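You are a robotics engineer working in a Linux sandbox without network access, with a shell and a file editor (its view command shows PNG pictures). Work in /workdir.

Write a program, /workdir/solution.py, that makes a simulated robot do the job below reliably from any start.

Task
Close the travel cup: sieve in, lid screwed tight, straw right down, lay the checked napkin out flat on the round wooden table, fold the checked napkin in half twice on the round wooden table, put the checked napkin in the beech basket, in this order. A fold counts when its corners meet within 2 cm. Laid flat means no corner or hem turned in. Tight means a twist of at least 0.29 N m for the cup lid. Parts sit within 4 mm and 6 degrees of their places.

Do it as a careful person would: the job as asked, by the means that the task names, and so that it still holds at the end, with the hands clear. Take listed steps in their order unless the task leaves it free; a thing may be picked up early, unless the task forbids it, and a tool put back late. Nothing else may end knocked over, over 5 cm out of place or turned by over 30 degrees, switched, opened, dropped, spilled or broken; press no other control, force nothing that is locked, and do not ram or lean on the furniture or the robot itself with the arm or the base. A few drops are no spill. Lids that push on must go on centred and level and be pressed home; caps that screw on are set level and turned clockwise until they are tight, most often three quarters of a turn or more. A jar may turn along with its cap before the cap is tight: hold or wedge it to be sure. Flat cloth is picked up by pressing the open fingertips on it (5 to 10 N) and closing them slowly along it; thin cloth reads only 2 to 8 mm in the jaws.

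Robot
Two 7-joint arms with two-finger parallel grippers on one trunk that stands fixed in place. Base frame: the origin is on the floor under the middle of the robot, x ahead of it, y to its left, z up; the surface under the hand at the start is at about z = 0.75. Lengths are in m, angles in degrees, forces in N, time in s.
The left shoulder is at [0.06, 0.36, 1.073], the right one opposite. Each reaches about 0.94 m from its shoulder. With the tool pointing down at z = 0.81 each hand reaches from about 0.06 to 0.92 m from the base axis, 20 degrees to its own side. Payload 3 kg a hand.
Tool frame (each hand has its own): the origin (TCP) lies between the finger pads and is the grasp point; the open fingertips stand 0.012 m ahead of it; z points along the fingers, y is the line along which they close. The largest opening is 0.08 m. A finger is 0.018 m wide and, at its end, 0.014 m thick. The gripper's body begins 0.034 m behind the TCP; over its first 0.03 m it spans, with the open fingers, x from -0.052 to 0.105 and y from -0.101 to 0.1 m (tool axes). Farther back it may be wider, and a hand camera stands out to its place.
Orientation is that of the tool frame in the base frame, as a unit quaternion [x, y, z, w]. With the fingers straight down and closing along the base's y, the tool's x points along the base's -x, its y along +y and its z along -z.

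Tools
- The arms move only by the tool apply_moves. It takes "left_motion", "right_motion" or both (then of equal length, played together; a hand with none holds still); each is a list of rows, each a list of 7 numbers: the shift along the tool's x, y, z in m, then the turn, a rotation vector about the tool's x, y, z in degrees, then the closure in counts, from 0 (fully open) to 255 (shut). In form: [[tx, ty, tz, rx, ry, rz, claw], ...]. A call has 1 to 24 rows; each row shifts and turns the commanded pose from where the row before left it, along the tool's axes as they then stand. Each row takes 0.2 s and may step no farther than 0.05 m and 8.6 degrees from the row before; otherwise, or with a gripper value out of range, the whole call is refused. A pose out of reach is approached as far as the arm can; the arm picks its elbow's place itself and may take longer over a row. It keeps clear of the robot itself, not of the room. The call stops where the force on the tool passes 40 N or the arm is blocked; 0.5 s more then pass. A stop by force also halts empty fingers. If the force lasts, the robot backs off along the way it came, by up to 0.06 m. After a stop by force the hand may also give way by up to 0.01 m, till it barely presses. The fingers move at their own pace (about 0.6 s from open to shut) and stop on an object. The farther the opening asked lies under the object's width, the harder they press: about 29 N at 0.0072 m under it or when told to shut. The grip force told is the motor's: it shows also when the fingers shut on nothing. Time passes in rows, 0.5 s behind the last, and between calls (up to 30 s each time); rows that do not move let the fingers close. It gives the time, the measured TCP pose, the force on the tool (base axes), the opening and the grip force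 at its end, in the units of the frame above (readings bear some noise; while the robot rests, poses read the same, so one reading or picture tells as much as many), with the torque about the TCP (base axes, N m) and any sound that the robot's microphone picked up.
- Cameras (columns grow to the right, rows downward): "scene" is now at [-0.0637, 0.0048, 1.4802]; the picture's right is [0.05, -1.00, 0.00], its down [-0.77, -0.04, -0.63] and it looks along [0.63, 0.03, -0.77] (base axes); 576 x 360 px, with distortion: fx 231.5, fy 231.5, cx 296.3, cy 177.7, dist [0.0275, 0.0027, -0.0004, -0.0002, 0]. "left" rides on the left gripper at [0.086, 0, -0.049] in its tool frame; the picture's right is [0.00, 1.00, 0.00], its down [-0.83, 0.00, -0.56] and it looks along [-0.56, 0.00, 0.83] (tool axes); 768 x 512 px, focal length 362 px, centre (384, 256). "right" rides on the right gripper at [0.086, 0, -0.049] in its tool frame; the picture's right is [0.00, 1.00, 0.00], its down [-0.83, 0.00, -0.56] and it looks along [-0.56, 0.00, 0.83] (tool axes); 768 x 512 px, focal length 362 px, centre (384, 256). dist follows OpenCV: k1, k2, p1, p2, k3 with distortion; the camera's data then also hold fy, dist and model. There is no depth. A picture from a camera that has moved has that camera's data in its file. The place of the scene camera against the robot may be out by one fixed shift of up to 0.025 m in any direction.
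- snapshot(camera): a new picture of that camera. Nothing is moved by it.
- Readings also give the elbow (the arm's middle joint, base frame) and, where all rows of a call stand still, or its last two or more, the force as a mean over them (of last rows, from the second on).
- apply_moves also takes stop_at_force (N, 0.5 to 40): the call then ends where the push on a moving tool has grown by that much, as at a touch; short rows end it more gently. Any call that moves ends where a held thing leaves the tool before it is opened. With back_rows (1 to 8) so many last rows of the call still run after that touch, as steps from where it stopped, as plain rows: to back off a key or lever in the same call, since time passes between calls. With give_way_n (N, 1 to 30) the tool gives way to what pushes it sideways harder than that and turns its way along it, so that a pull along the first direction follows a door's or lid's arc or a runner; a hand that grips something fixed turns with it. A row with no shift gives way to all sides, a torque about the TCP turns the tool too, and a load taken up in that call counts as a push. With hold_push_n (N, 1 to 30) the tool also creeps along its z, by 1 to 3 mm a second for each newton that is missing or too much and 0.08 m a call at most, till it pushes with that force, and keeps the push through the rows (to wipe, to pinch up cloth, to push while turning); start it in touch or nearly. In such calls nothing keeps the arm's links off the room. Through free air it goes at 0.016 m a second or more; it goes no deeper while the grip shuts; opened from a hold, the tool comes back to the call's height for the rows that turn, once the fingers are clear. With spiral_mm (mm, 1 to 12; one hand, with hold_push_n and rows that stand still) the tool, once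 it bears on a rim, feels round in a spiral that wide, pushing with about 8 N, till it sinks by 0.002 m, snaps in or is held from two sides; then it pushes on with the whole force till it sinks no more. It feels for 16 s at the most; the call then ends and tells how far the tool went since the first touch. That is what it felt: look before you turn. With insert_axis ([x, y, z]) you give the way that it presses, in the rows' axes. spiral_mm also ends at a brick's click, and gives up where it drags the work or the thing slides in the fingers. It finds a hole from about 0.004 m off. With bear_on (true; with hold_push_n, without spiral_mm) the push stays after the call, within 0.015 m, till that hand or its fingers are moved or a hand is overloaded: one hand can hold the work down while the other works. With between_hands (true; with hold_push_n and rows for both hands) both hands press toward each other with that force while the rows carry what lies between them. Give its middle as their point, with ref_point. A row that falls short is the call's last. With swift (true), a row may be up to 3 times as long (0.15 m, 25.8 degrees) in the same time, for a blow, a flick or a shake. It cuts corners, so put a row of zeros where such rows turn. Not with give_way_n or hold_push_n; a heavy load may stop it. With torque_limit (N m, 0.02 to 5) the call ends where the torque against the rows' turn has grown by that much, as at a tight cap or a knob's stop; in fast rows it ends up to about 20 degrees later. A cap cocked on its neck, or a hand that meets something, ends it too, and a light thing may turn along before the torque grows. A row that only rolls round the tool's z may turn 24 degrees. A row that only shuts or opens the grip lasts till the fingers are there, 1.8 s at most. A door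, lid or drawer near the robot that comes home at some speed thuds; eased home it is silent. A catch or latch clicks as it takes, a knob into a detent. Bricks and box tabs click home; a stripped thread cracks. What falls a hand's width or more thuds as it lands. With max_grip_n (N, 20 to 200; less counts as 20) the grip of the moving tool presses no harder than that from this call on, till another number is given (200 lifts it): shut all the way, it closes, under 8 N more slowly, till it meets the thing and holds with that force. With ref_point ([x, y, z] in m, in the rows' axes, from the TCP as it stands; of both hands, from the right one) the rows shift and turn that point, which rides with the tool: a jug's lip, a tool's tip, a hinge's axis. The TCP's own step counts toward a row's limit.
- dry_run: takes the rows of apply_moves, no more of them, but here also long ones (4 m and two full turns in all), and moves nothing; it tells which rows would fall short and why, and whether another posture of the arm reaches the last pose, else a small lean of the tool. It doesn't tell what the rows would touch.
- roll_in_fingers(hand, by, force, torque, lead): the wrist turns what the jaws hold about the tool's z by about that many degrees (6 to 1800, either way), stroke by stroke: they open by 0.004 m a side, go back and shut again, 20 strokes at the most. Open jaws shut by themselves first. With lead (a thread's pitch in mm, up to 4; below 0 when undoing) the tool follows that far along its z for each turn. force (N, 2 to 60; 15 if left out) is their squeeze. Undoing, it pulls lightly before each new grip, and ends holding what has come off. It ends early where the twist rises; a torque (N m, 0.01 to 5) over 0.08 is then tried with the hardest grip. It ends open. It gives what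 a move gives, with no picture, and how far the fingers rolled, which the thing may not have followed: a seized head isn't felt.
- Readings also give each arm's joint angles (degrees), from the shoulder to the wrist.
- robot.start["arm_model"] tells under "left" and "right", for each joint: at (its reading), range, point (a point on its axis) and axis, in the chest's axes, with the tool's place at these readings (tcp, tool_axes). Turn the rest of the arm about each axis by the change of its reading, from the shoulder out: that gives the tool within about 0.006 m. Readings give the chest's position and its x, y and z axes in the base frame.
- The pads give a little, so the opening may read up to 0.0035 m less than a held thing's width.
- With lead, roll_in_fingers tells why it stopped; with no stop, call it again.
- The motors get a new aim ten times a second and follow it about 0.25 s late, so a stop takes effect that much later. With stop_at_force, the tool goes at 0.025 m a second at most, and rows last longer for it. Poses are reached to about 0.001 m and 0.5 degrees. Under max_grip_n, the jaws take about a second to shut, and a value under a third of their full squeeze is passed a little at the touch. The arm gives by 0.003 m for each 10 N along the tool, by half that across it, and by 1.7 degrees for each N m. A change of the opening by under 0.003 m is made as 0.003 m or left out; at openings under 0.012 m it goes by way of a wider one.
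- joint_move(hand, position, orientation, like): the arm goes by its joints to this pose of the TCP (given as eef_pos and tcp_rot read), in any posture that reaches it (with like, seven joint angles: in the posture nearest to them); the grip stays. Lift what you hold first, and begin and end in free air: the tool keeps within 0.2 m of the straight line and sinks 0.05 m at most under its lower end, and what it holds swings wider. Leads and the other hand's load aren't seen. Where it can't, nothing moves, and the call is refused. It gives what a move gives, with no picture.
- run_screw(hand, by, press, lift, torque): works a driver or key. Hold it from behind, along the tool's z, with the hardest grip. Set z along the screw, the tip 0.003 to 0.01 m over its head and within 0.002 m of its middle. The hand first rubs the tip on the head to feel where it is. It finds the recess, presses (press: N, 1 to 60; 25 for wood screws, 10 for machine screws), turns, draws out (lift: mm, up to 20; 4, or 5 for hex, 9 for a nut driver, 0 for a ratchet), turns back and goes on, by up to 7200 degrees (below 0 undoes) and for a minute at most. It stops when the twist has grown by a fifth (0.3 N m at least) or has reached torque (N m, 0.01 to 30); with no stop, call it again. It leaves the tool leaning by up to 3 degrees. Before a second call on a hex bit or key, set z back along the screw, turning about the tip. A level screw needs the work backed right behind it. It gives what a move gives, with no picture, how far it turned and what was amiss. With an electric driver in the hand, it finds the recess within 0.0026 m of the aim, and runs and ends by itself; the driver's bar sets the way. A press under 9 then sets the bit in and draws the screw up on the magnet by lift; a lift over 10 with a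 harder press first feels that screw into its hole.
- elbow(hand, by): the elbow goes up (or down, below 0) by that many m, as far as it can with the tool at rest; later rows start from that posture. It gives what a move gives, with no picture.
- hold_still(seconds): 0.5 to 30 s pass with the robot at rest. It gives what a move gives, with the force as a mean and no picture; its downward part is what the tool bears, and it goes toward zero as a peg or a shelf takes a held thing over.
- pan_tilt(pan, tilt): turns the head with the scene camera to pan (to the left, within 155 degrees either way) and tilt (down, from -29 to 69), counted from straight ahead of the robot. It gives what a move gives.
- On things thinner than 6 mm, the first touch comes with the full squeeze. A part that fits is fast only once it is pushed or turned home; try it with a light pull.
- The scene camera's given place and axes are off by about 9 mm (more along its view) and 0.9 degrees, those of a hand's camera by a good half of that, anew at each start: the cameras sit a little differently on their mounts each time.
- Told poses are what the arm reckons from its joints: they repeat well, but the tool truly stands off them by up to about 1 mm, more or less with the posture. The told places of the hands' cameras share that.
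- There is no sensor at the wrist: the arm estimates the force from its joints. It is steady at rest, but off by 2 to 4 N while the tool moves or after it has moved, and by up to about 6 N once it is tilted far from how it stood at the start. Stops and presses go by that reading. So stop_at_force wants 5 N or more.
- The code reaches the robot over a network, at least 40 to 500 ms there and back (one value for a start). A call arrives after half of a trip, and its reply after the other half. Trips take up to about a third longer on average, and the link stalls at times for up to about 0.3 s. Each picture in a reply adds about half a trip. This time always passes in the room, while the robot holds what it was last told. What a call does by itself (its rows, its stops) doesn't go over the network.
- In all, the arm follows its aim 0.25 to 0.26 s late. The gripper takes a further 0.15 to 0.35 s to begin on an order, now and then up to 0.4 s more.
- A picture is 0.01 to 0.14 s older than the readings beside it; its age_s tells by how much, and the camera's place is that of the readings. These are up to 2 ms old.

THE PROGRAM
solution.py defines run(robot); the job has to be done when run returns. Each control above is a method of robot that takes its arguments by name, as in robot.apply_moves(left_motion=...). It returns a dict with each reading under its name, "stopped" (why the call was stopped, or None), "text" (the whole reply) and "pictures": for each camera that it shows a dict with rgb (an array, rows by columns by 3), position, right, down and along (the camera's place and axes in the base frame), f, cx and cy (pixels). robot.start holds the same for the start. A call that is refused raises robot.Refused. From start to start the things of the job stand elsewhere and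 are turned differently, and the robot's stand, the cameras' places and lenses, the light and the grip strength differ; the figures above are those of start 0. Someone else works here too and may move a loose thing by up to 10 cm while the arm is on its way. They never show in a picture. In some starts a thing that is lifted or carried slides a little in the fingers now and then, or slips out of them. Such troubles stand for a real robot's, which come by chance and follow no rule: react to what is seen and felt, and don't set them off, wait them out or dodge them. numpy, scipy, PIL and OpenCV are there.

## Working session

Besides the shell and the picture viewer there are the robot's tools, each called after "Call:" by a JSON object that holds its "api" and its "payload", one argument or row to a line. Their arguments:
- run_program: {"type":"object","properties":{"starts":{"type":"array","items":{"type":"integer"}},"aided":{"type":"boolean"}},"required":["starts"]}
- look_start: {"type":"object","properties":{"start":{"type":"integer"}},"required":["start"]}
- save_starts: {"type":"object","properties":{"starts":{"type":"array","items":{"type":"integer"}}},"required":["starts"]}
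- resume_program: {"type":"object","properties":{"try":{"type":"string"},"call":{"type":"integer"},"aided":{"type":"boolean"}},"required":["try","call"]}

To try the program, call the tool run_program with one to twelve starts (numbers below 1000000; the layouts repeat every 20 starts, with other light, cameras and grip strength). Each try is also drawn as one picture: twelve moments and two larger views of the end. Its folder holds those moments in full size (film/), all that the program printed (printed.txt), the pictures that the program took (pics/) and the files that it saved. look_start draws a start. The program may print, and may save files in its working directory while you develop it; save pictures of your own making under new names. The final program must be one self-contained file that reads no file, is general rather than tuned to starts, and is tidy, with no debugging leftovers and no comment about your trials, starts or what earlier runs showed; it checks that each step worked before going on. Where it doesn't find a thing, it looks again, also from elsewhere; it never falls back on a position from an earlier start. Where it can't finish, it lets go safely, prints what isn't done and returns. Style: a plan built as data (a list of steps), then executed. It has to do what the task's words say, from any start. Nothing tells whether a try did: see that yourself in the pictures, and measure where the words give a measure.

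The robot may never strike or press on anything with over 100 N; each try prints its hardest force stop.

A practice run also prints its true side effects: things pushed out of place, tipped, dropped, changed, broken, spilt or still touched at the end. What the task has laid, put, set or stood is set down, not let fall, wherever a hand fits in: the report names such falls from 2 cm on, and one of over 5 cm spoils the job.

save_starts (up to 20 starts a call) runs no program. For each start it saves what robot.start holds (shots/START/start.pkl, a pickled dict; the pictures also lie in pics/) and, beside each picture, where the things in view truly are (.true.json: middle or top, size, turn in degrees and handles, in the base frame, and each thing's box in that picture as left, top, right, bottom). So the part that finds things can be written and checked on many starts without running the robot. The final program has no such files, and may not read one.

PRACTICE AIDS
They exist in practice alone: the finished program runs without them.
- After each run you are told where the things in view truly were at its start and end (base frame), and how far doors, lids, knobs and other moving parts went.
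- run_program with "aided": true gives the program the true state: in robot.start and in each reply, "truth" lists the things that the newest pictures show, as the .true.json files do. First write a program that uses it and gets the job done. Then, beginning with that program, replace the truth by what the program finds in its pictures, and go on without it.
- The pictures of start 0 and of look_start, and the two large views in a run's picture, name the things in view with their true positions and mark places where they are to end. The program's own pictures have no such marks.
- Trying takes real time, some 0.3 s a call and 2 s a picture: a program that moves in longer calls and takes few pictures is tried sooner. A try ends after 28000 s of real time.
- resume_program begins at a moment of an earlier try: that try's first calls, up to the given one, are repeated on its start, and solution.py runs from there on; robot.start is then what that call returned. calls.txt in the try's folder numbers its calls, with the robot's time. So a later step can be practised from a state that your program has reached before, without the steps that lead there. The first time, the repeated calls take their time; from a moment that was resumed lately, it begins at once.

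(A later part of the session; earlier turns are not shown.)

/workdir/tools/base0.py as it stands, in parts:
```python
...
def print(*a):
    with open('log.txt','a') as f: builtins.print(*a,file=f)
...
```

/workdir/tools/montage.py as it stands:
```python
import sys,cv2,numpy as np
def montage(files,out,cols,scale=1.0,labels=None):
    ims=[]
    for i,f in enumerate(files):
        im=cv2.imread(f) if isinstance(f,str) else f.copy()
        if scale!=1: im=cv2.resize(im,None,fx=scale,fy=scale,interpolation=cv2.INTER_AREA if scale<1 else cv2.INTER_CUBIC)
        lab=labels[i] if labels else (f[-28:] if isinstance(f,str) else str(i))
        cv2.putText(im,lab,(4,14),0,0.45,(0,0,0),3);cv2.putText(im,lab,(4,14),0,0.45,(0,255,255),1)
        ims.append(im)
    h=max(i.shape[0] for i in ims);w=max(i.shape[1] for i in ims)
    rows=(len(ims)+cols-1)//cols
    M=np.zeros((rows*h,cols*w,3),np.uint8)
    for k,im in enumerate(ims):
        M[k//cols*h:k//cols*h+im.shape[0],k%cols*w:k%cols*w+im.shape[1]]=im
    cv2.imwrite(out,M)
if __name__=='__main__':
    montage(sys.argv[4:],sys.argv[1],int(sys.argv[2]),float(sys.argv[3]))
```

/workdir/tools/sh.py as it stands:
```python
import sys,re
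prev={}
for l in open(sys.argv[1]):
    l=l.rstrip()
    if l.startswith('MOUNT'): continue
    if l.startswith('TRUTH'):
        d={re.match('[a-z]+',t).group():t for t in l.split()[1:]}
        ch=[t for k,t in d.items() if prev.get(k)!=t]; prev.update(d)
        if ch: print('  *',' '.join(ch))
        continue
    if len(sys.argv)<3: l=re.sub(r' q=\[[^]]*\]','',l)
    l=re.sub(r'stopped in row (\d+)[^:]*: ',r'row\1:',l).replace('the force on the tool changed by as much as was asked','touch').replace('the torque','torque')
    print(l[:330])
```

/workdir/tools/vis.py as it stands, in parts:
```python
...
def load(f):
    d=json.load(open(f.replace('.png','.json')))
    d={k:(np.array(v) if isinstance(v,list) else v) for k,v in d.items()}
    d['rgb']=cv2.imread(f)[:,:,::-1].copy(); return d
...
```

View /workdir/tmp/m.png

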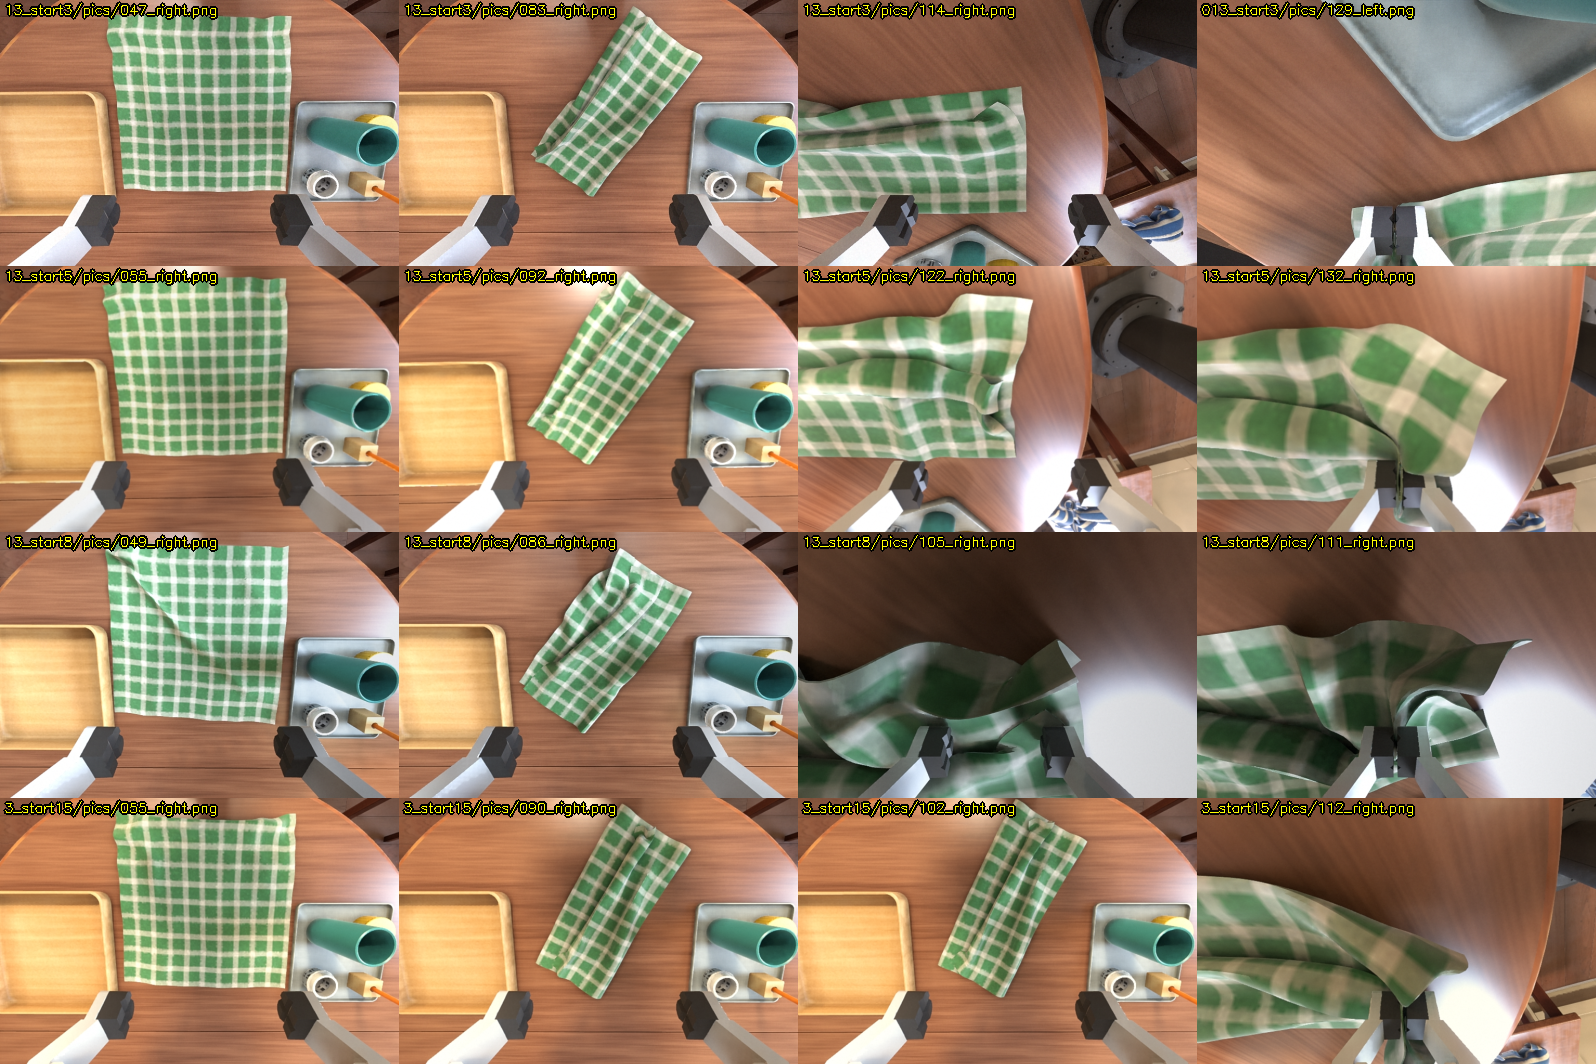

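```bash
cd /workdir && for s in 3 5 8 9 15; do echo "== $s"; grep -E "^NAP|^SAY" runs/013_start$s/log.txt | grep -B1 -E "FOLD1|SLID|two" | grep -v '^--' | cut -c1-130 | head -8; done; cat runs/011_start4/printed.txt | head -c 2500
```

```text
== 3
NAP right [[402,-294,751],[657,-503,752],[643,-496,751],[418,-307,757]] 0.45 0.78 [[745,-379,751],[481,-188,751],[394,-309,751],[6
SAY FOLD1 [[0,-21],[-4,15]] 0.78
NAP right [[396,-296,751],[655,-504,752],[634,-500,751],[413,-311,760]] 0.47 0.774 [[743,-380,751],[473,-186,751],[388,-310,751],[
SAY SLID [[0,-23],[-11,19]] 0.774
NAP right [[413,-308,751],[656,-504,752],[634,-500,751],[444,-333,772]] 0.46 0.796 [[745,-382,751],[473,-194,751],[403,-322,751],[
SAY two 2 [[0,-23],[-11,19]] 0.0023 [1,22]
NAP right [[392,-313,780],[638,-497,752],[617,-490,751],[416,-316,799]] 0.44 0.811 [[728,-376,751],[453,-188,764],[392,-313,780],[
SAY two 3 [[-5,-22],[-11,19]] 0.0032 [30,49]
== 5
NAP right [[386,-321,751],[662,-494,751],[670,-497,755],[415,-300,752]] 0.5 0.771 [[746,-389,751],[471,-197,758],[386,-321,751],[6
SAY FOLD1 [[34,-12],[2,-8]] 0.771
NAP right [[360,-351,751],[656,-491,751],[660,-491,755],[386,-326,754]] 0.47 0.776 [[726,-373,751],[433,-216,753],[360,-351,751],[
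SAY SLID [[35,-7],[2,-3]] 0.776
NAP right [[366,-369,760],[664,-495,751],[668,-496,755],[435,-344,783]] 0.47 0.799 [[735,-377,751],[434,-236,767],[366,-369,760],[
SAY two 1 [[35,-7],[2,-3]] 0.0024 [10,33]
NAP right [[375,-352,771],[664,-495,751],[669,-494,754],[435,-342,792]] 0.44 0.808 [[734,-378,752],[427,-252,762],[375,-352,771],[
SAY two 2 [[65,-9],[4,-4]] 0.0037 [21,42]
== 8
NAP right [[421,-305,751],[645,-524,752],[659,-517,753],[436,-311,755]] 0.49 0.774 [[750,-395,751],[482,-207,764],[409,-332,757],[
SAY FOLD1 [[5,-15],[14,-6]] 0.774
NAP right [[411,-300,751],[633,-529,752],[640,-517,753],[427,-308,757]] 0.5 0.774 [[740,-402,751],[473,-201,765],[397,-324,762],[6
SAY SLID [[4,-17],[14,3]] 0.774
NAP right [[401,-339,786],[633,-529,752],[640,-517,753],[448,-338,778]] 0.46 0.798 [[740,-402,751],[460,-227,751],[401,-339,786],[
SAY two 1 [[4,-17],[14,3]] 0.0018 [36,28]
== 9
NAP right [[393,-316,751],[668,-490,751],[673,-494,753],[401,-310,752]] 0.43 0.785 [[729,-408,751],[446,-228,767],[375,-344,754],[
SAY FOLD1 [[9,-4],[-1,-6]] 0.785
NAP right [[387,-321,751],[668,-485,750],[671,-492,752],[400,-308,752]] 0.43 0.772 [[727,-400,767],[437,-234,751],[370,-349,755],[
SAY SLID [[18,-4],[-4,-6]] 0.772
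NAP right [[387,-322,752],[672,-486,751],[673,-494,752],[427,-323,782]] 0.4 0.8 [[727,-401,751],[441,-247,795],[383,-331,766],[659
SAY two 1 [[18,-4],[-4,-6]] 0.0048 [2,32]
NAP right [[374,-311,751],[655,-475,751],[651,-484,753],[411,-313,780]] 0.4 0.803 [[711,-389,751],[427,-239,800],[368,-328,777],[6
SAY two 3 [[18,-13],[-7,-4]] 0.0033 [1,30]
== 15
NAP right [[405,-307,751],[689,-471,751],[679,-472,754],[424,-309,754]] 0.46 0.774 [[750,-370,751],[463,-211,757],[386,-335,751],[
SAY FOLD1 [[8,-17],[-6,8]] 0.774
NAP right [[394,-313,751],[691,-463,751],[673,-471,753],[416,-318,759]] 0.46 0.772 [[745,-360,751],[449,-214,757],[378,-342,751],[
SAY SLID [[7,-21],[-16,11]] 0.772
NAP right [[391,-308,766],[683,-459,751],[665,-467,753],[424,-322,793]] 0.43 0.814 [[737,-356,751],[430,-228,751],[391,-308,766],[
SAY two 0 [[7,-21],[-16,11]] 0.0029 [16,43]
0.03 4 steps 0.466 -0.421 0.7638 4.2 0.7639 3.6 0.0003 -> 0.0003 0.0  
; 0.05 10 steps 0.463 -0.212 0.7781 -0.2 0.7638 3.1 0.0018 -> 0.0018 23.0  
; 0.04 10 slow 0.575 -0.266 0.7637 10.3 0.7638 8.6 0.0095 -> 0.0018 23.1  
; 0.03 10 steps 0.665 -0.327 0.7638 10.3 0.7638 9.7 0.0 -> 0.0 17.9  
; 0.04 4 slow 0.466 -0.36 0.7639 0.1 0.7637 3.2 0.0021 -> 0.0021 23.1  
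; 0.03 4 slow 0.576 -0.429 0.7638 4.7 0.7638 4.6 0.0018 -> 0.0018 22.8  
; 0.05 4 one 0.568 -0.229 0.7637 4.2 0.7637 4.1 0.0021 -> 0.0021 2.8  
; 0.03 10 slow 0.68 -0.265 0.7635 10.0 0.7635 9.8 0.0 -> 0.0 18.0  
; 0.04 10 steps 0.477 -0.319 0.7634 11.0 0.7635 10.6 0.0024 -> 0.0021 2.9  
; 0.03 4 one 0.572 -0.363 0.7636 4.9 0.7636 4.2 0.0014 -> 0.0 18.1  
; 0.05 10 one 0.67 -0.412 0.7634 10.3 0.7635 9.4 0.0021 -> 0.0021 22.8  
; 0.05 4 slow 0.661 -0.23 0.7636 6.7 0.7636 5.7 0.0018 -> 0.0018 23.2  
; 0.03 10 one 0.466 -0.274 0.7636 9.6 0.7635 10.7 0.0018 -> 0.0018 22.8  
; 0.04 4 one 0.564 -0.312 0.7637 3.5 0.7636 5.4 0.0021 -> 0.0021 4.7  
; 0.04 4 steps 0.662 -0.369 0.7636 3.4 0.7636 3.8 0.0021 -> 0.0021 23.1  
; 0.04 10 one 0.476 -0.423 0.7635 10.2 0.7636 11.1 0.0046 -> 0.0018 23.2  
; 0.05 10 slow 0.473 -0.222 0.7911 3.2 0.7853 0.8 0.0 -> 0.0 3.9  
; 0.05 4 steps 0.562 -0.279 0.7637 4.5 0.7637 5.5 0.0021 -> 0.0021 4.4  
; 905.3119204044342; 
```

```bash
cd /workdir && python3 - <<'E'
import json,glob
d=json.load(open(sorted(glob.glob('shots/0/pics/*scene*.true.json'))[0]))
for x in (d if isinstance(d,list) else d.get('things',d)):
    print(json.dumps(x)[:700])
E
cat tools/kin.py; sed -n 1,200p runs/011_start4/solution.py | grep -n "def run" 
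```

```text
{"name": "travel cup", "centre": [0.611, -0.141, 0.814], "size": [0.054, 0.053, 0.12], "yaw": -90.0, "tilt": 0, "foot_top_z": [0.754, 0.874], "box": [334, 134, 352, 165]}
{"name": "pip sieve", "centre": [0.708, -0.143, 0.773], "size": [0.054, 0.054, 0.039], "yaw": -90.0, "tilt": 0, "foot_top_z": [0.754, 0.793], "box": [334, 135, 340, 147]}
{"name": "drinking straw", "centre": [0.711, -0.056, 0.849], "size": [0.008, 0.008, 0.19], "yaw": -90.0, "tilt": 0, "foot_top_z": [0.754, 0.944], "box": [320, 107, 325, 138]}
{"name": "cup lid", "centre": [0.611, -0.054, 0.774], "size": [0.061, 0.061, 0.04], "yaw": -90.0, "tilt": 0, "foot_top_z": [0.754, 0.794], "box": [313, 149, 328, 166]}
{"name": "checked napkin", "centre": [0.548, -0.379, 0.767], "corners": [[0.65, -0.32, 0.752], [0.589, -0.266, 0.764], [0.416, -0.409, 0.751], [0.563, -0.534, 0.751]], "top_z": 0.801, "own_corners": [[0.65, -0.32, 0.752], [0.642, -0.41, 0.751], [0.563, -0.534, 0.751], [0.457, -0.339, 0.752]], "lies_open": 0.32, "box": [372, 152, 449, 201]}
{"name": "round wooden table", "top": [0.833, -0.381, 0.75], "size": [0.96, 0.96], "yaw": -90.0}
{"name": "beech basket inside", "top": [0.651, -0.656, 0.755], "size": [0.22, 0.22], "yaw": -90.0}
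{"name": "cup tray", "centre": [0.656, -0.101, 0.772], "size": [0.18, 0.2, 0.044], "yaw": -90.0, "tilt": 0, "foot_top_z": [0.75, 0.794], "box": [310, 135, 354, 170]}
import pickle,numpy as np,sys
from scipy.spatial.transform import Rotation as Rot
from scipy.optimize import least_squares
sys.path.insert(0,'/workdir/tools')
from base1 import frame,u
M=pickle.load(open('/workdir/shots/0/start.pkl','rb'))['arm_model']
def fk(h,q):
    m=M[h]; R=np.eye(3); t=np.zeros(3); pts=[]
    for a,p,ax,x in zip(m['at'],m['point'],m['axis'],q):
        pts.append(R@p+t)
        Q=Rot.from_rotvec(np.array(ax)*(x-a),degrees=True).as_matrix(); t=t+R@(p-Q@p); R=R@Q
    return R@m['tcp']+t+[0,0,1.073],R@np.array(m['tool_axes']).T,np.array(pts)+[0,0,1.073]
def ik(h,p,R,q0,wt=0.0002):
    lo,hi=np.array(M[h]['range']).T
    def f(q):
        a,A,_=fk(h,q); return np.r_[a-p,0.2*Rot.from_matrix(A@R.T).as_rotvec(),wt*np.radians(q-q0)]
    r=least_squares(f,np.clip(q0,lo+3,hi-3),bounds=(lo+2,hi-2)); return r.x,np.linalg.norm(r.fun[:6])
151:def run(robot):
```

```bash
cd /workdir && for s in 0 1 2 3 4 5 6 8 9 10 14 15; do python3 tools/sh.py runs/013_start$s/log.txt | grep -B2 -E "40|force on the tool passed|too (much|high)" | grep -B2 -E "row[0-9]+:" | grep -v NAP | grep -v '^--' | cut -c1-250 | head -6; done | head -50
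```

```text
t=56.9 r [0.4303,-0.4584,0.7634] az=286 e=[-0.2,-1.2,1.9][0.1,-0.0,-0.1] F=[-4.4,2.7,18.2] T=-0.1 w=0.0421 g=0.4
t=58.1 r [0.4299,-0.4582,0.7638] az=286 e=[-0.6,-1.0,2.3][0.1,-0.2,0.0] F=[-0.8,0.1,0.8] T=0.0 w=0.0419 g=0.0
t=59.8 r [0.4307,-0.4579,0.7638] az=286 e=[0.2,-0.7,3.0][-0.2,0.1,-0.1] F=[-0.8,-0.6,1.0] T=0.04 w=0.0025 g=0.0 row1:the force on the tool passed its limit at 40 N (the readings are from after the stop) ['stops so far: 1,the hardest at 40 N']
t=63.4 r [0.431,-0.4577,0.7897] az=286 e=[0.3,0.2,-0.3][0.1,-0.1,-0.1] F=[-1.3,-0.7,-2.5] T=-0.1 w=0.0 g=23.0  ['stops so far: 1,the hardest at 40 N']
t=65.6 r [0.4343,-0.4565,0.7637] az=286 e=[1.4,-0.0,2.2][-0.1,-0.3,-0.2] F=[-0.2,-1.4,2.5] T=0.09 w=0.0476 g=0.0  ['stops so far: 1,the hardest at 40 N']
t=67.7 r [0.4338,-0.4563,0.7639] az=286 e=[-0.5,0.2,0.2][-0.1,-0.1,-0.2] F=[-0.4,-0.4,1.2] T=-0.02 w=0.0469 g=0.1 row3:the force on the tool passed its limit at 40 N (the readings are from after the stop) ['stops so far: 2,the hardest at 40 N']
t=35.4 l [0.5282,-0.1299,1.1205] az=90 e=[-1.8,-2.9,0.5][-0.3,0.1,0.1] F=[-1.2,-5.7,-0.7] T=-0.18 w=0.0018 g=30.2
t=35.4 r [0.5289,-0.4047,1.1212] az=270 e=[-1.1,2.3,1.2][-0.2,0.2,0.3] F=[1.5,7.2,0.5] T=0.03 w=0.0022 g=29.8
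t=36.6 l [0.5272,-0.1295,1.1224] az=90 e=[-2.8,-22.5,2.4][-0.4,-0.0,-0.5] F=[-0.8,-4.7,0.4] T=-0.18 w=0.0018 g=30.5 row1:touch
t=36.6 r [0.5287,-0.4057,1.1219] az=270 e=[-1.3,21.3,1.9][0.3,0.2,0.2] F=[2.2,5.1,1.5] T=-0.03 w=0.0022 g=29.9 row1:touch
t=170.8 r [0.4358,-0.3106,0.7671] az=231 e=[0.7,0.1,1.1][0.2,0.7,-0.2] F=[-0.2,-0.3,8.8] T=0.05 w=0.0458 g=0.0
t=172.3 r [0.4464,-0.319,0.7675] az=231 e=[0.5,0.4,2.7][0.3,0.7,-0.1] F=[-1.2,0.5,9.0] T=-0.07 w=0.0456 g=0.0
t=174.5 r [0.445,-0.3186,0.7646] az=232 e=[0.3,-0.1,3.5][0.5,-0.5,0.4] F=[0.4,0.1,5.4] T=-0.06 w=0.046 g=0.0 row6:the force on the tool passed its limit at 40 N (the readings are from after the stop) ['stops so far: 1,the hardest at 40 N']
t=177.3 r [0.4454,-0.3186,0.7647] az=232 e=[0.4,0.0,0.1][0.1,0.4,0.0] F=[1.1,-1.8,0.9] T=0.02 w=0.0023 g=26.2 row2:the force on the tool passed its limit at 40 N (the readings are from after the stop) ['stops so far: 2,the hardest at 40 N']
t=190.6 r [0.4267,-0.3017,0.7634] az=231 e=[0.6,0.6,1.9][0.2,-0.2,0.4] F=[0.1,-3.0,8.2] T=0.16 w=0.0695 g=0.0  ['stops so far: 2,the hardest at 40 N']
t=192.1 r [0.4268,-0.3018,0.7633] az=231 e=[0.7,0.5,1.8][0.2,-0.3,0.5] F=[-0.8,-1.4,8.7] T=0.14 w=0.0697 g=0.2  ['stops so far: 2,the hardest at 40 N']
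t=47.1 r [0.4369,-0.408,0.7637] az=284 e=[-0.1,-0.2,2.2][0.1,-0.1,-0.2] F=[-0.7,0.2,3.7] T=0.03 w=0.0416 g=0.0
t=48.6 r [0.4366,-0.4079,0.7639] az=284 e=[-0.3,0.1,0.2][0.0,-0.1,-0.2] F=[0.8,0.4,1.3] T=0.11 w=0.0416 g=0.0
t=50.1 r [0.436,-0.4078,0.7641] az=284 e=[-0.9,0.2,3.2][0.1,-0.1,-0.2] F=[-0.8,-0.1,0.5] T=0.03 w=0.0178 g=0.0 row1:the force on the tool passed its limit at 40 N (the readings are from after the stop) ['stops so far: 1,the hardest at 40 N']
t=54.9 r [0.4365,-0.4078,0.7892] az=284 e=[0.5,0.0,-0.8][0.0,0.2,-0.1] F=[-0.1,0.5,-1.2] T=-0.02 w=0.0 g=18.2  ['stops so far: 1,the hardest at 40 N']
t=57.4 r [0.4404,-0.407,0.7638] az=284 e=[1.0,0.1,2.3][-0.0,-0.1,-0.2] F=[-0.5,-0.4,2.4] T=-0.02 w=0.0473 g=0.0  ['stops so far: 1,the hardest at 40 N']
t=59.6 r [0.4404,-0.4069,0.7642] az=284 e=[0.0,0.1,0.4][-0.0,-0.2,-0.1] F=[-1.9,1.0,-0.3] T=0.02 w=0.0469 g=0.1 row3:the force on the tool passed its limit at 40 N (the readings are from after the stop) ['stops so far: 2,the hardest at 40 N']
SAY two 1 [[4,-17],[14,3]] 0.0018 [36,28]
t=178.9 r [0.4726,-0.3344,0.778] az=224 e=[-0.7,-0.2,0.0][0.2,-0.2,0.5] F=[0.3,-0.6,-0.1] T=0.08 w=0.0018 g=22.0
t=182.2 l [0.5377,-0.2274,0.8146] az=44 e=[6.0,-2.6,53.1][0.4,5.0,3.2] F=[1.0,-2.5,0.2] T=-0.23 w=0.0476 g=0.1 row11:the force on the tool passed its limit at 40 N (the readings are from after the stop) ['the left forearm leant on something,up to 30 
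t=183.5 l [0.5368,-0.2293,0.8158] az=44 e=[-0.9,-1.9,1.2][-0.3,-0.6,-0.6] F=[1.0,-2.4,1.6] T=-0.01 w=0.0476 g=0.1 row2:the arm was blocked (hand on something outside) ['the left forearm leant on something,up to 21 N','stops so far: 2,the hardest at 4
t=184.4 l [0.5368,-0.2291,0.8158] az=44 e=[-15.7,16.4,0.0][0.0,0.1,0.1] F=[1.7,-0.1,0.7] T=0.0 w=0.0426 g=0.1 row1:the arm was blocked (forearm on the other arm) ['the left forearm leant on something,up to 6 N','stops so far: 3,the hardest at 40 N']
SAY weak 0.0426 0.1
t=163.1 r [0.4838,-0.2613,0.7672] az=240 e=[0.6,1.0,2.7][-0.2,0.5,-0.2] F=[-3.4,0.7,10.8] T=-0.03 w=0.0455 g=0.0
t=165.2 r [0.4823,-0.2612,0.7631] az=240 e=[0.4,0.4,2.3][0.0,0.0,0.3] F=[-0.8,-1.8,10.9] T=0.18 w=0.0459 g=0.0
t=167.0 r [0.4854,-0.2635,0.7631] az=240 e=[-15.1,8.9,3.0][0.2,0.2,0.0] F=[-2.5,0.5,9.1] T=-0.01 w=0.0289 g=0.1 row3:the force on the tool passed its limit at 40 N (the readings are from after the stop) ['stops so far: 1,the hardest at 40 N']
t=188.2 r [0.4729,-0.2549,0.7637] az=240 e=[-0.3,0.4,2.2][0.0,-0.4,0.3] F=[-1.1,-2.2,6.7] T=0.19 w=0.0699 g=0.2  ['stops so far: 1,the hardest at 40 N']
t=189.7 r [0.473,-0.2549,0.7635] az=240 e=[-0.2,0.4,2.0][0.2,-0.6,0.4] F=[-1.5,-2.8,8.8] T=0.21 w=0.0699 g=0.6  ['stops so far: 1,the hardest at 40 N']
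t=191.1 r [0.4729,-0.2538,0.7634] az=239 e=[-0.4,1.5,2.9][-0.2,-0.3,0.2] F=[-2.8,0.5,3.0] T=0.02 w=0.0314 g=4.0 row1:the force on the tool passed its limit at 40 N (the readings are from after the stop) ['stops so far: 2,the hardest at 40 N']
t=47.4 r [0.4361,-0.4576,0.7639] az=290 e=[0.2,0.9,2.4][-0.3,0.0,-0.0] F=[-0.4,-3.1,1.6] T=-0.02 w=0.042 g=0.0
t=48.9 r [0.4352,-0.4574,0.7637] az=290 e=[-0.9,0.2,-0.2][-0.3,-0.1,-0.1] F=[-2.3,-1.3,3.4] T=-0.14 w=0.042 g=0.0
t=52.6 r [0.4359,-0.4575,0.7637] az=290 e=[-0.2,0.1,3.0][-0.1,-0.0,-0.1] F=[-0.8,-1.8,5.1] T=-0.02 w=0.002 g=27.7 row3:the force on the tool passed its limit at 40 N (the readings are from after the stop) ['stops so far: 1,the hardest at 40 N']
t=58.6 l [0.4785,-0.2278,1.1199] az=90 e=[-1.5,-0.8,-0.1][-0.2,0.2,-0.5] F=[-3.0,-6.2,-0.4] T=-0.35 w=0.002 g=28.3  ['stops so far: 1,the hardest at 40 N']
t=58.6 r [0.4787,-0.5057,1.1204] az=270 e=[-1.3,1.3,0.4][0.4,0.2,0.0] F=[-1.2,6.0,0.1] T=-0.1 w=0.0018 g=27.7  ['stops so far: 1,the hardest at 40 N']
t=60.1 l [0.4773,-0.2269,1.122] az=90 e=[-2.7,-19.9,2.0][-0.2,0.2,-0.5] F=[0.2,-7.1,0.1] T=-0.11 w=0.002 g=28.4 row1:touch ['stops so far: 1,the hardest at 40 N']
t=175.6 r [0.5218,-0.3057,0.7642] az=243 e=[0.7,0.3,2.7][0.1,-0.2,0.2] F=[-0.4,0.0,4.9] T=0.09 w=0.05 g=0.4
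t=177.0 r [0.5219,-0.3058,0.7639] az=243 e=[0.1,-0.1,-0.3][0.1,-0.5,0.4] F=[-2.7,-1.1,11.5] T=0.14 w=0.05 g=0.7
t=178.9 r [0.5301,-0.3098,0.7637] az=243 e=[-12.8,6.6,2.8][0.1,0.1,0.2] F=[1.1,0.3,2.4] T=-0.06 w=0.0198 g=0.5 row6:the force on the tool passed its limit at 40 N (the readings are from after the stop) ['stops so far: 1,the hardest at 40 N']
t=193.9 l [0.5797,-0.2008,0.7629] az=63 e=[-0.2,-0.2,1.4][-0.0,-0.0,-0.3] F=[-0.2,0.3,-1.6] T=0.12 w=0.0396 g=0.2  ['stops so far: 1,the hardest at 40 N']
t=195.3 l [0.58,-0.2009,0.7621] az=63 e=[0.1,-0.3,0.6][-0.0,-0.1,0.1] F=[-1.4,3.1,11.0] T=0.09 w=0.04 g=1.0  ['stops so far: 1,the hardest at 40 N']
t=196.6 l [0.5821,-0.202,0.7621] az=63 e=[-14.3,7.0,3.0][-0.3,-0.3,0.2] F=[-0.8,0.8,-0.8] T=0.1 w=0.0263 g=0.1 row3:the force on the tool passed its limit at 40 N (the readings are from after the stop) ['stops so far: 2,the hardest at 40 N']
```

```bash
cd /workdir && grep -oh "the hardest at [0-9]* N" runs/*/log.txt | sort | uniq -c; for r in 010 011 012 013; do echo $r $(cat runs/${r}_*/log.txt | grep -c "passed its limit") $(cat runs/${r}_*/calls.txt | grep -c hold_push); done; sed -n 151,200p runs/011_start4/solution.py; python3 tools/sh.py runs/013_start1/log.txt | sed -n 20,48p | cut -c1-170; sed -n 24,34p runs/013_start1/calls.txt | cut -c1-200
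```

```text
    223 the hardest at 40 N
     10 the hardest at 43 N
010 4 0
011 0 0
012 0 0
013 17 0
def run(robot):
    b=Bot(robot); h='right'; rng=np.random.default_rng(int.from_bytes(os.urandom(4),'little'))
    say=lambda *a: builtins.print(*a,end='; ')
    t0=time.time()
    b.go(h,dict(p=[0.55,-0.32,0.9],az=270,lean=(0,0),w=0.05))
    trials=[(w,F,m) for w in (0.03,0.04,0.05) for F in (4,10) for m in ('one','slow','steps')]
    spots=[(x,y) for x in (0.47,0.57,0.67) for y in (-0.42,-0.37,-0.32,-0.27,-0.22)]
    for k,i in enumerate(rng.permutation(len(trials))):
        w,F,m=trials[i]; x,y=spots[(k*4)%15]+rng.uniform(-0.01,0.01,2)
        b.go(h,dict(p=[x,y,0.80],w=w),dict(z=0.768))
        b.go(h,dict(n=4),hold_push_n=F); z0=b.pos(h)[2]; f0=b.last[h+'_force'][2]
        if m=='steps': st=b.go(h,dict(w=0.013,n=int((w-0.013)/0.0035)),dict(w=0),dict(n=2),hold_push_n=F,max_grip_n=200)
        else: st=b.go(h,dict(w=0),dict(n=2),hold_push_n=F,max_grip_n=20 if m=='slow' else 200)
        z1=b.pos(h)[2]; f1=b.last[h+'_force'][2]; w1=b.width(h)
        b.go(h,dict(z=0.776))
        say(w,F,m,round(x,3),round(y,3),z0,f0,z1,f1,w1,'->',b.width(h),b.last[h+'_grasp_force'],'STOP' if st else '','\n')
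        if b.width(h)>0.0005:
            b.go(h,dict(z=z0+0.0005),dict(w=w+0.004,n=4),dict(n=1),dict(z=0.80),max_grip_n=200)
        else: b.go(h,dict(z=0.80))
        if k%6==5: robot.snapshot(camera=h)
    say(time.time()-t0)
t=31.7 r [0.4851,-0.3622,0.7776] az=278 e=[0.3,-0.0,-0.4][-0.1,-0.2,0.1] F=[0.5,0.4,0.1] T=0.03 w=0.0022 g=30.2
t=35.4 l [0.5282,-0.1299,1.1205] az=90 e=[-1.8,-2.9,0.5][-0.3,0.1,0.1] F=[-1.2,-5.7,-0.7] T=-0.18 w=0.0018 g=30.2
t=35.4 r [0.5289,-0.4047,1.1212] az=270 e=[-1.1,2.3,1.2][-0.2,0.2,0.3] F=[1.5,7.2,0.5] T=0.03 w=0.0022 g=29.8
t=36.6 l [0.5272,-0.1295,1.1224] az=90 e=[-2.8,-22.5,2.4][-0.4,-0.0,-0.5] F=[-0.8,-4.7,0.4] T=-0.18 w=0.0018 g=30.5 row1:touch
t=36.6 r [0.5287,-0.4057,1.1219] az=270 e=[-1.3,21.3,1.9][0.3,0.2,0.2] F=[2.2,5.1,1.5] T=-0.03 w=0.0022 g=29.9 row1:touch
SAY half 0.1351 True
t=37.5 l [0.5288,-0.1303,1.1214] az=90 e=[-1.2,1.6,1.4][0.1,0.0,-0.2] F=[-0.5,-2.5,0.2] T=-0.02 w=0.0018 g=30.0
t=37.5 r [0.5291,-0.4027,1.1218] az=270 e=[-0.9,-0.6,1.8][0.2,0.2,0.2] F=[2.7,3.5,0.8] T=0.0 w=0.0022 g=30.0
t=40.3 l [0.7932,-0.1305,1.0803] az=90 e=[-1.8,1.4,0.3][0.0,0.2,0.1] F=[-1.9,-1.4,-1.2] T=-0.02 w=0.0018 g=30.3
t=40.3 r [0.7952,-0.4023,1.0806] az=270 e=[0.2,-0.2,0.6][0.3,0.2,0.2] F=[0.9,3.0,1.6] T=-0.08 w=0.0022 g=29.7
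t=41.6 l [0.7941,-0.1303,1.08] az=90 e=[0.9,0.2,-0.3][0.0,0.1,0.2] F=[-1.2,-1.9,-1.4] T=-0.09 w=0.0018 g=29.9
t=41.6 r [0.795,-0.4027,1.0792] az=270 e=[0.0,-0.6,-0.8][0.2,0.2,0.2] F=[1.2,2.9,0.9] T=-0.02 w=0.0022 g=29.6
NAP scene [[777,-206,820],[736,-444,793],[739,-515,1054],[739,-261,1054]] 0.11 1.088 [[777,-206,820],[738,-215,1043],[739,-515,1054],[745,-522,1067]]
t=46.5 l [0.5104,-0.1322,0.7803] az=90 e=[0.4,-0.3,0.3][-0.2,-0.0,-0.2] F=[0.0,-2.1,-0.3] T=-0.08 w=0.0018 g=29.7
t=46.5 r [0.51,-0.4024,0.779] az=270 e=[0.0,-0.3,-1.0][0.2,0.2,0.2] F=[1.2,3.0,1.3] T=-0.01 w=0.0022 g=29.8
NAP left [[712,-172,771],[725,-472,751],[454,-515,753],[442,-250,751]] 0.73 0.785 [[725,-472,751],[712,-172,771],[464,-219,750],[461,-522,767]]
NAP right [[712,-172,771],[725,-472,751],[454,-515,753],[442,-250,751]] 0.73 0.785 [[725,-472,751],[712,-172,771],[465,-219,750],[461,-522,767]]
t=48.2 l [0.5109,-0.1321,0.7665] az=90 e=[0.9,-0.2,3.5][0.0,0.2,0.0] F=[-1.7,-1.2,7.8] T=-0.08 w=0.0018 g=30.0
t=48.2 r [0.51,-0.4024,0.7633] az=270 e=[0.0,-0.3,0.3][0.3,0.2,0.2] F=[0.7,2.3,3.1] T=-0.04 w=0.0022 g=30.3
t=50.6 l [0.4896,-0.1317,0.766] az=90 e=[2.6,0.2,3.0][-0.1,0.5,-0.2] F=[1.5,-1.1,7.7] T=-0.12 w=0.0464 g=0.8
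t=50.6 r [0.4883,-0.4027,0.7632] az=270 e=[1.3,-0.6,0.2][0.0,0.2,0.2] F=[2.6,0.5,5.7] T=0.02 w=0.0457 g=0.0
t=52.1 l [0.4876,-0.1313,0.7983] az=90 e=[0.6,0.6,-1.7][-0.2,-0.1,-0.1] F=[0.1,1.6,0.4] T=-0.07 w=0.0461 g=0.1
t=52.1 r [0.4864,-0.4032,0.7994] az=270 e=[-0.6,-1.1,-0.6][0.0,-0.2,0.1] F=[0.4,0.0,-0.1] T=0.13 w=0.0457 g=0.0
t=53.5 l [0.4871,-0.1315,0.9386] az=90 e=[-0.5,-0.2,0.3][-0.2,-0.0,-0.2] F=[-2.0,1.3,-0.1] T=-0.02 w=0.0799 g=0.1
t=53.5 r [0.4868,-0.4031,0.9393] az=270 e=[-0.2,-1.0,-0.7][0.0,0.2,0.0] F=[1.8,1.6,0.3] T=0.0 w=0.0796 g=0.0
t=58.6 l [0.4095,0.13,0.9997] az=90 e=[-0.5,0.0,-0.3][-0.1,0.1,-0.2] F=[-0.4,1.6,1.4] T=0.0 w=0.0799 g=0.1
t=58.6 r [0.6542,-0.2711,1.03] az=180 e=[-0.6,-1.1,0.0][0.0,0.3,-0.2] F=[-0.2,1.2,2.2] T=0.13 w=0.0796 g=0.0
NAP right [[712,-172,770],[726,-474,751],[412,-510,751],[443,-228,751]] 0.83 0.779 [[726,-474,751],[712,-172,770],[443,-228,751],[412,-510,751]]
SAY FLAT 0.83 0.745 [[712,-172],[726,-474],[412,-510],[443,-228]]
24 41.7 s snapshot
25 46.5 s apply_moves
26 46.6 s snapshot
27 46.9 s snapshot
28 48.2 s apply_moves
29 50.6 s apply_moves
30 52.1 s apply_moves
31 53.5 s apply_moves
32 58.6 s apply_moves
33 58.8 s snapshot
```

```bash
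cd /workdir && R=runs/013_start; ls ${R}10/pics/*.png | xargs -n1 basename | tr '\n' ' '; cat ${R}10/printed.txt | head -c 600; python3 tools/montage.py tmp/m.png 4 0.52 ${R}5/pics/009_right.png ${R}5/pics/016_left.png ${R}5/pics/020_right.png ${R}5/pics/028_right.png ${R}15/pics/009_right.png ${R}15/pics/017_left.png ${R}15/pics/021_right.png ${R}15/pics/029_right.png $(ls ${R}10/pics/*.png | sed -n 4,7p) ${R}9/pics/009_right.png ${R}9/pics/017_left.png ${R}9/pics/021_right.png ${R}9/pics/030_right.png
```

```text
000_left.png 000_right.png 000_scene.png 003_right.png 013_left.png 017_right.png seen [[563,-534],[457,-339]] 141 -75; weak 0.0027 4.5; seen [[407,-484],[441,-193]] 60 -87; miss r; miss r; miss r; gave up; 
```

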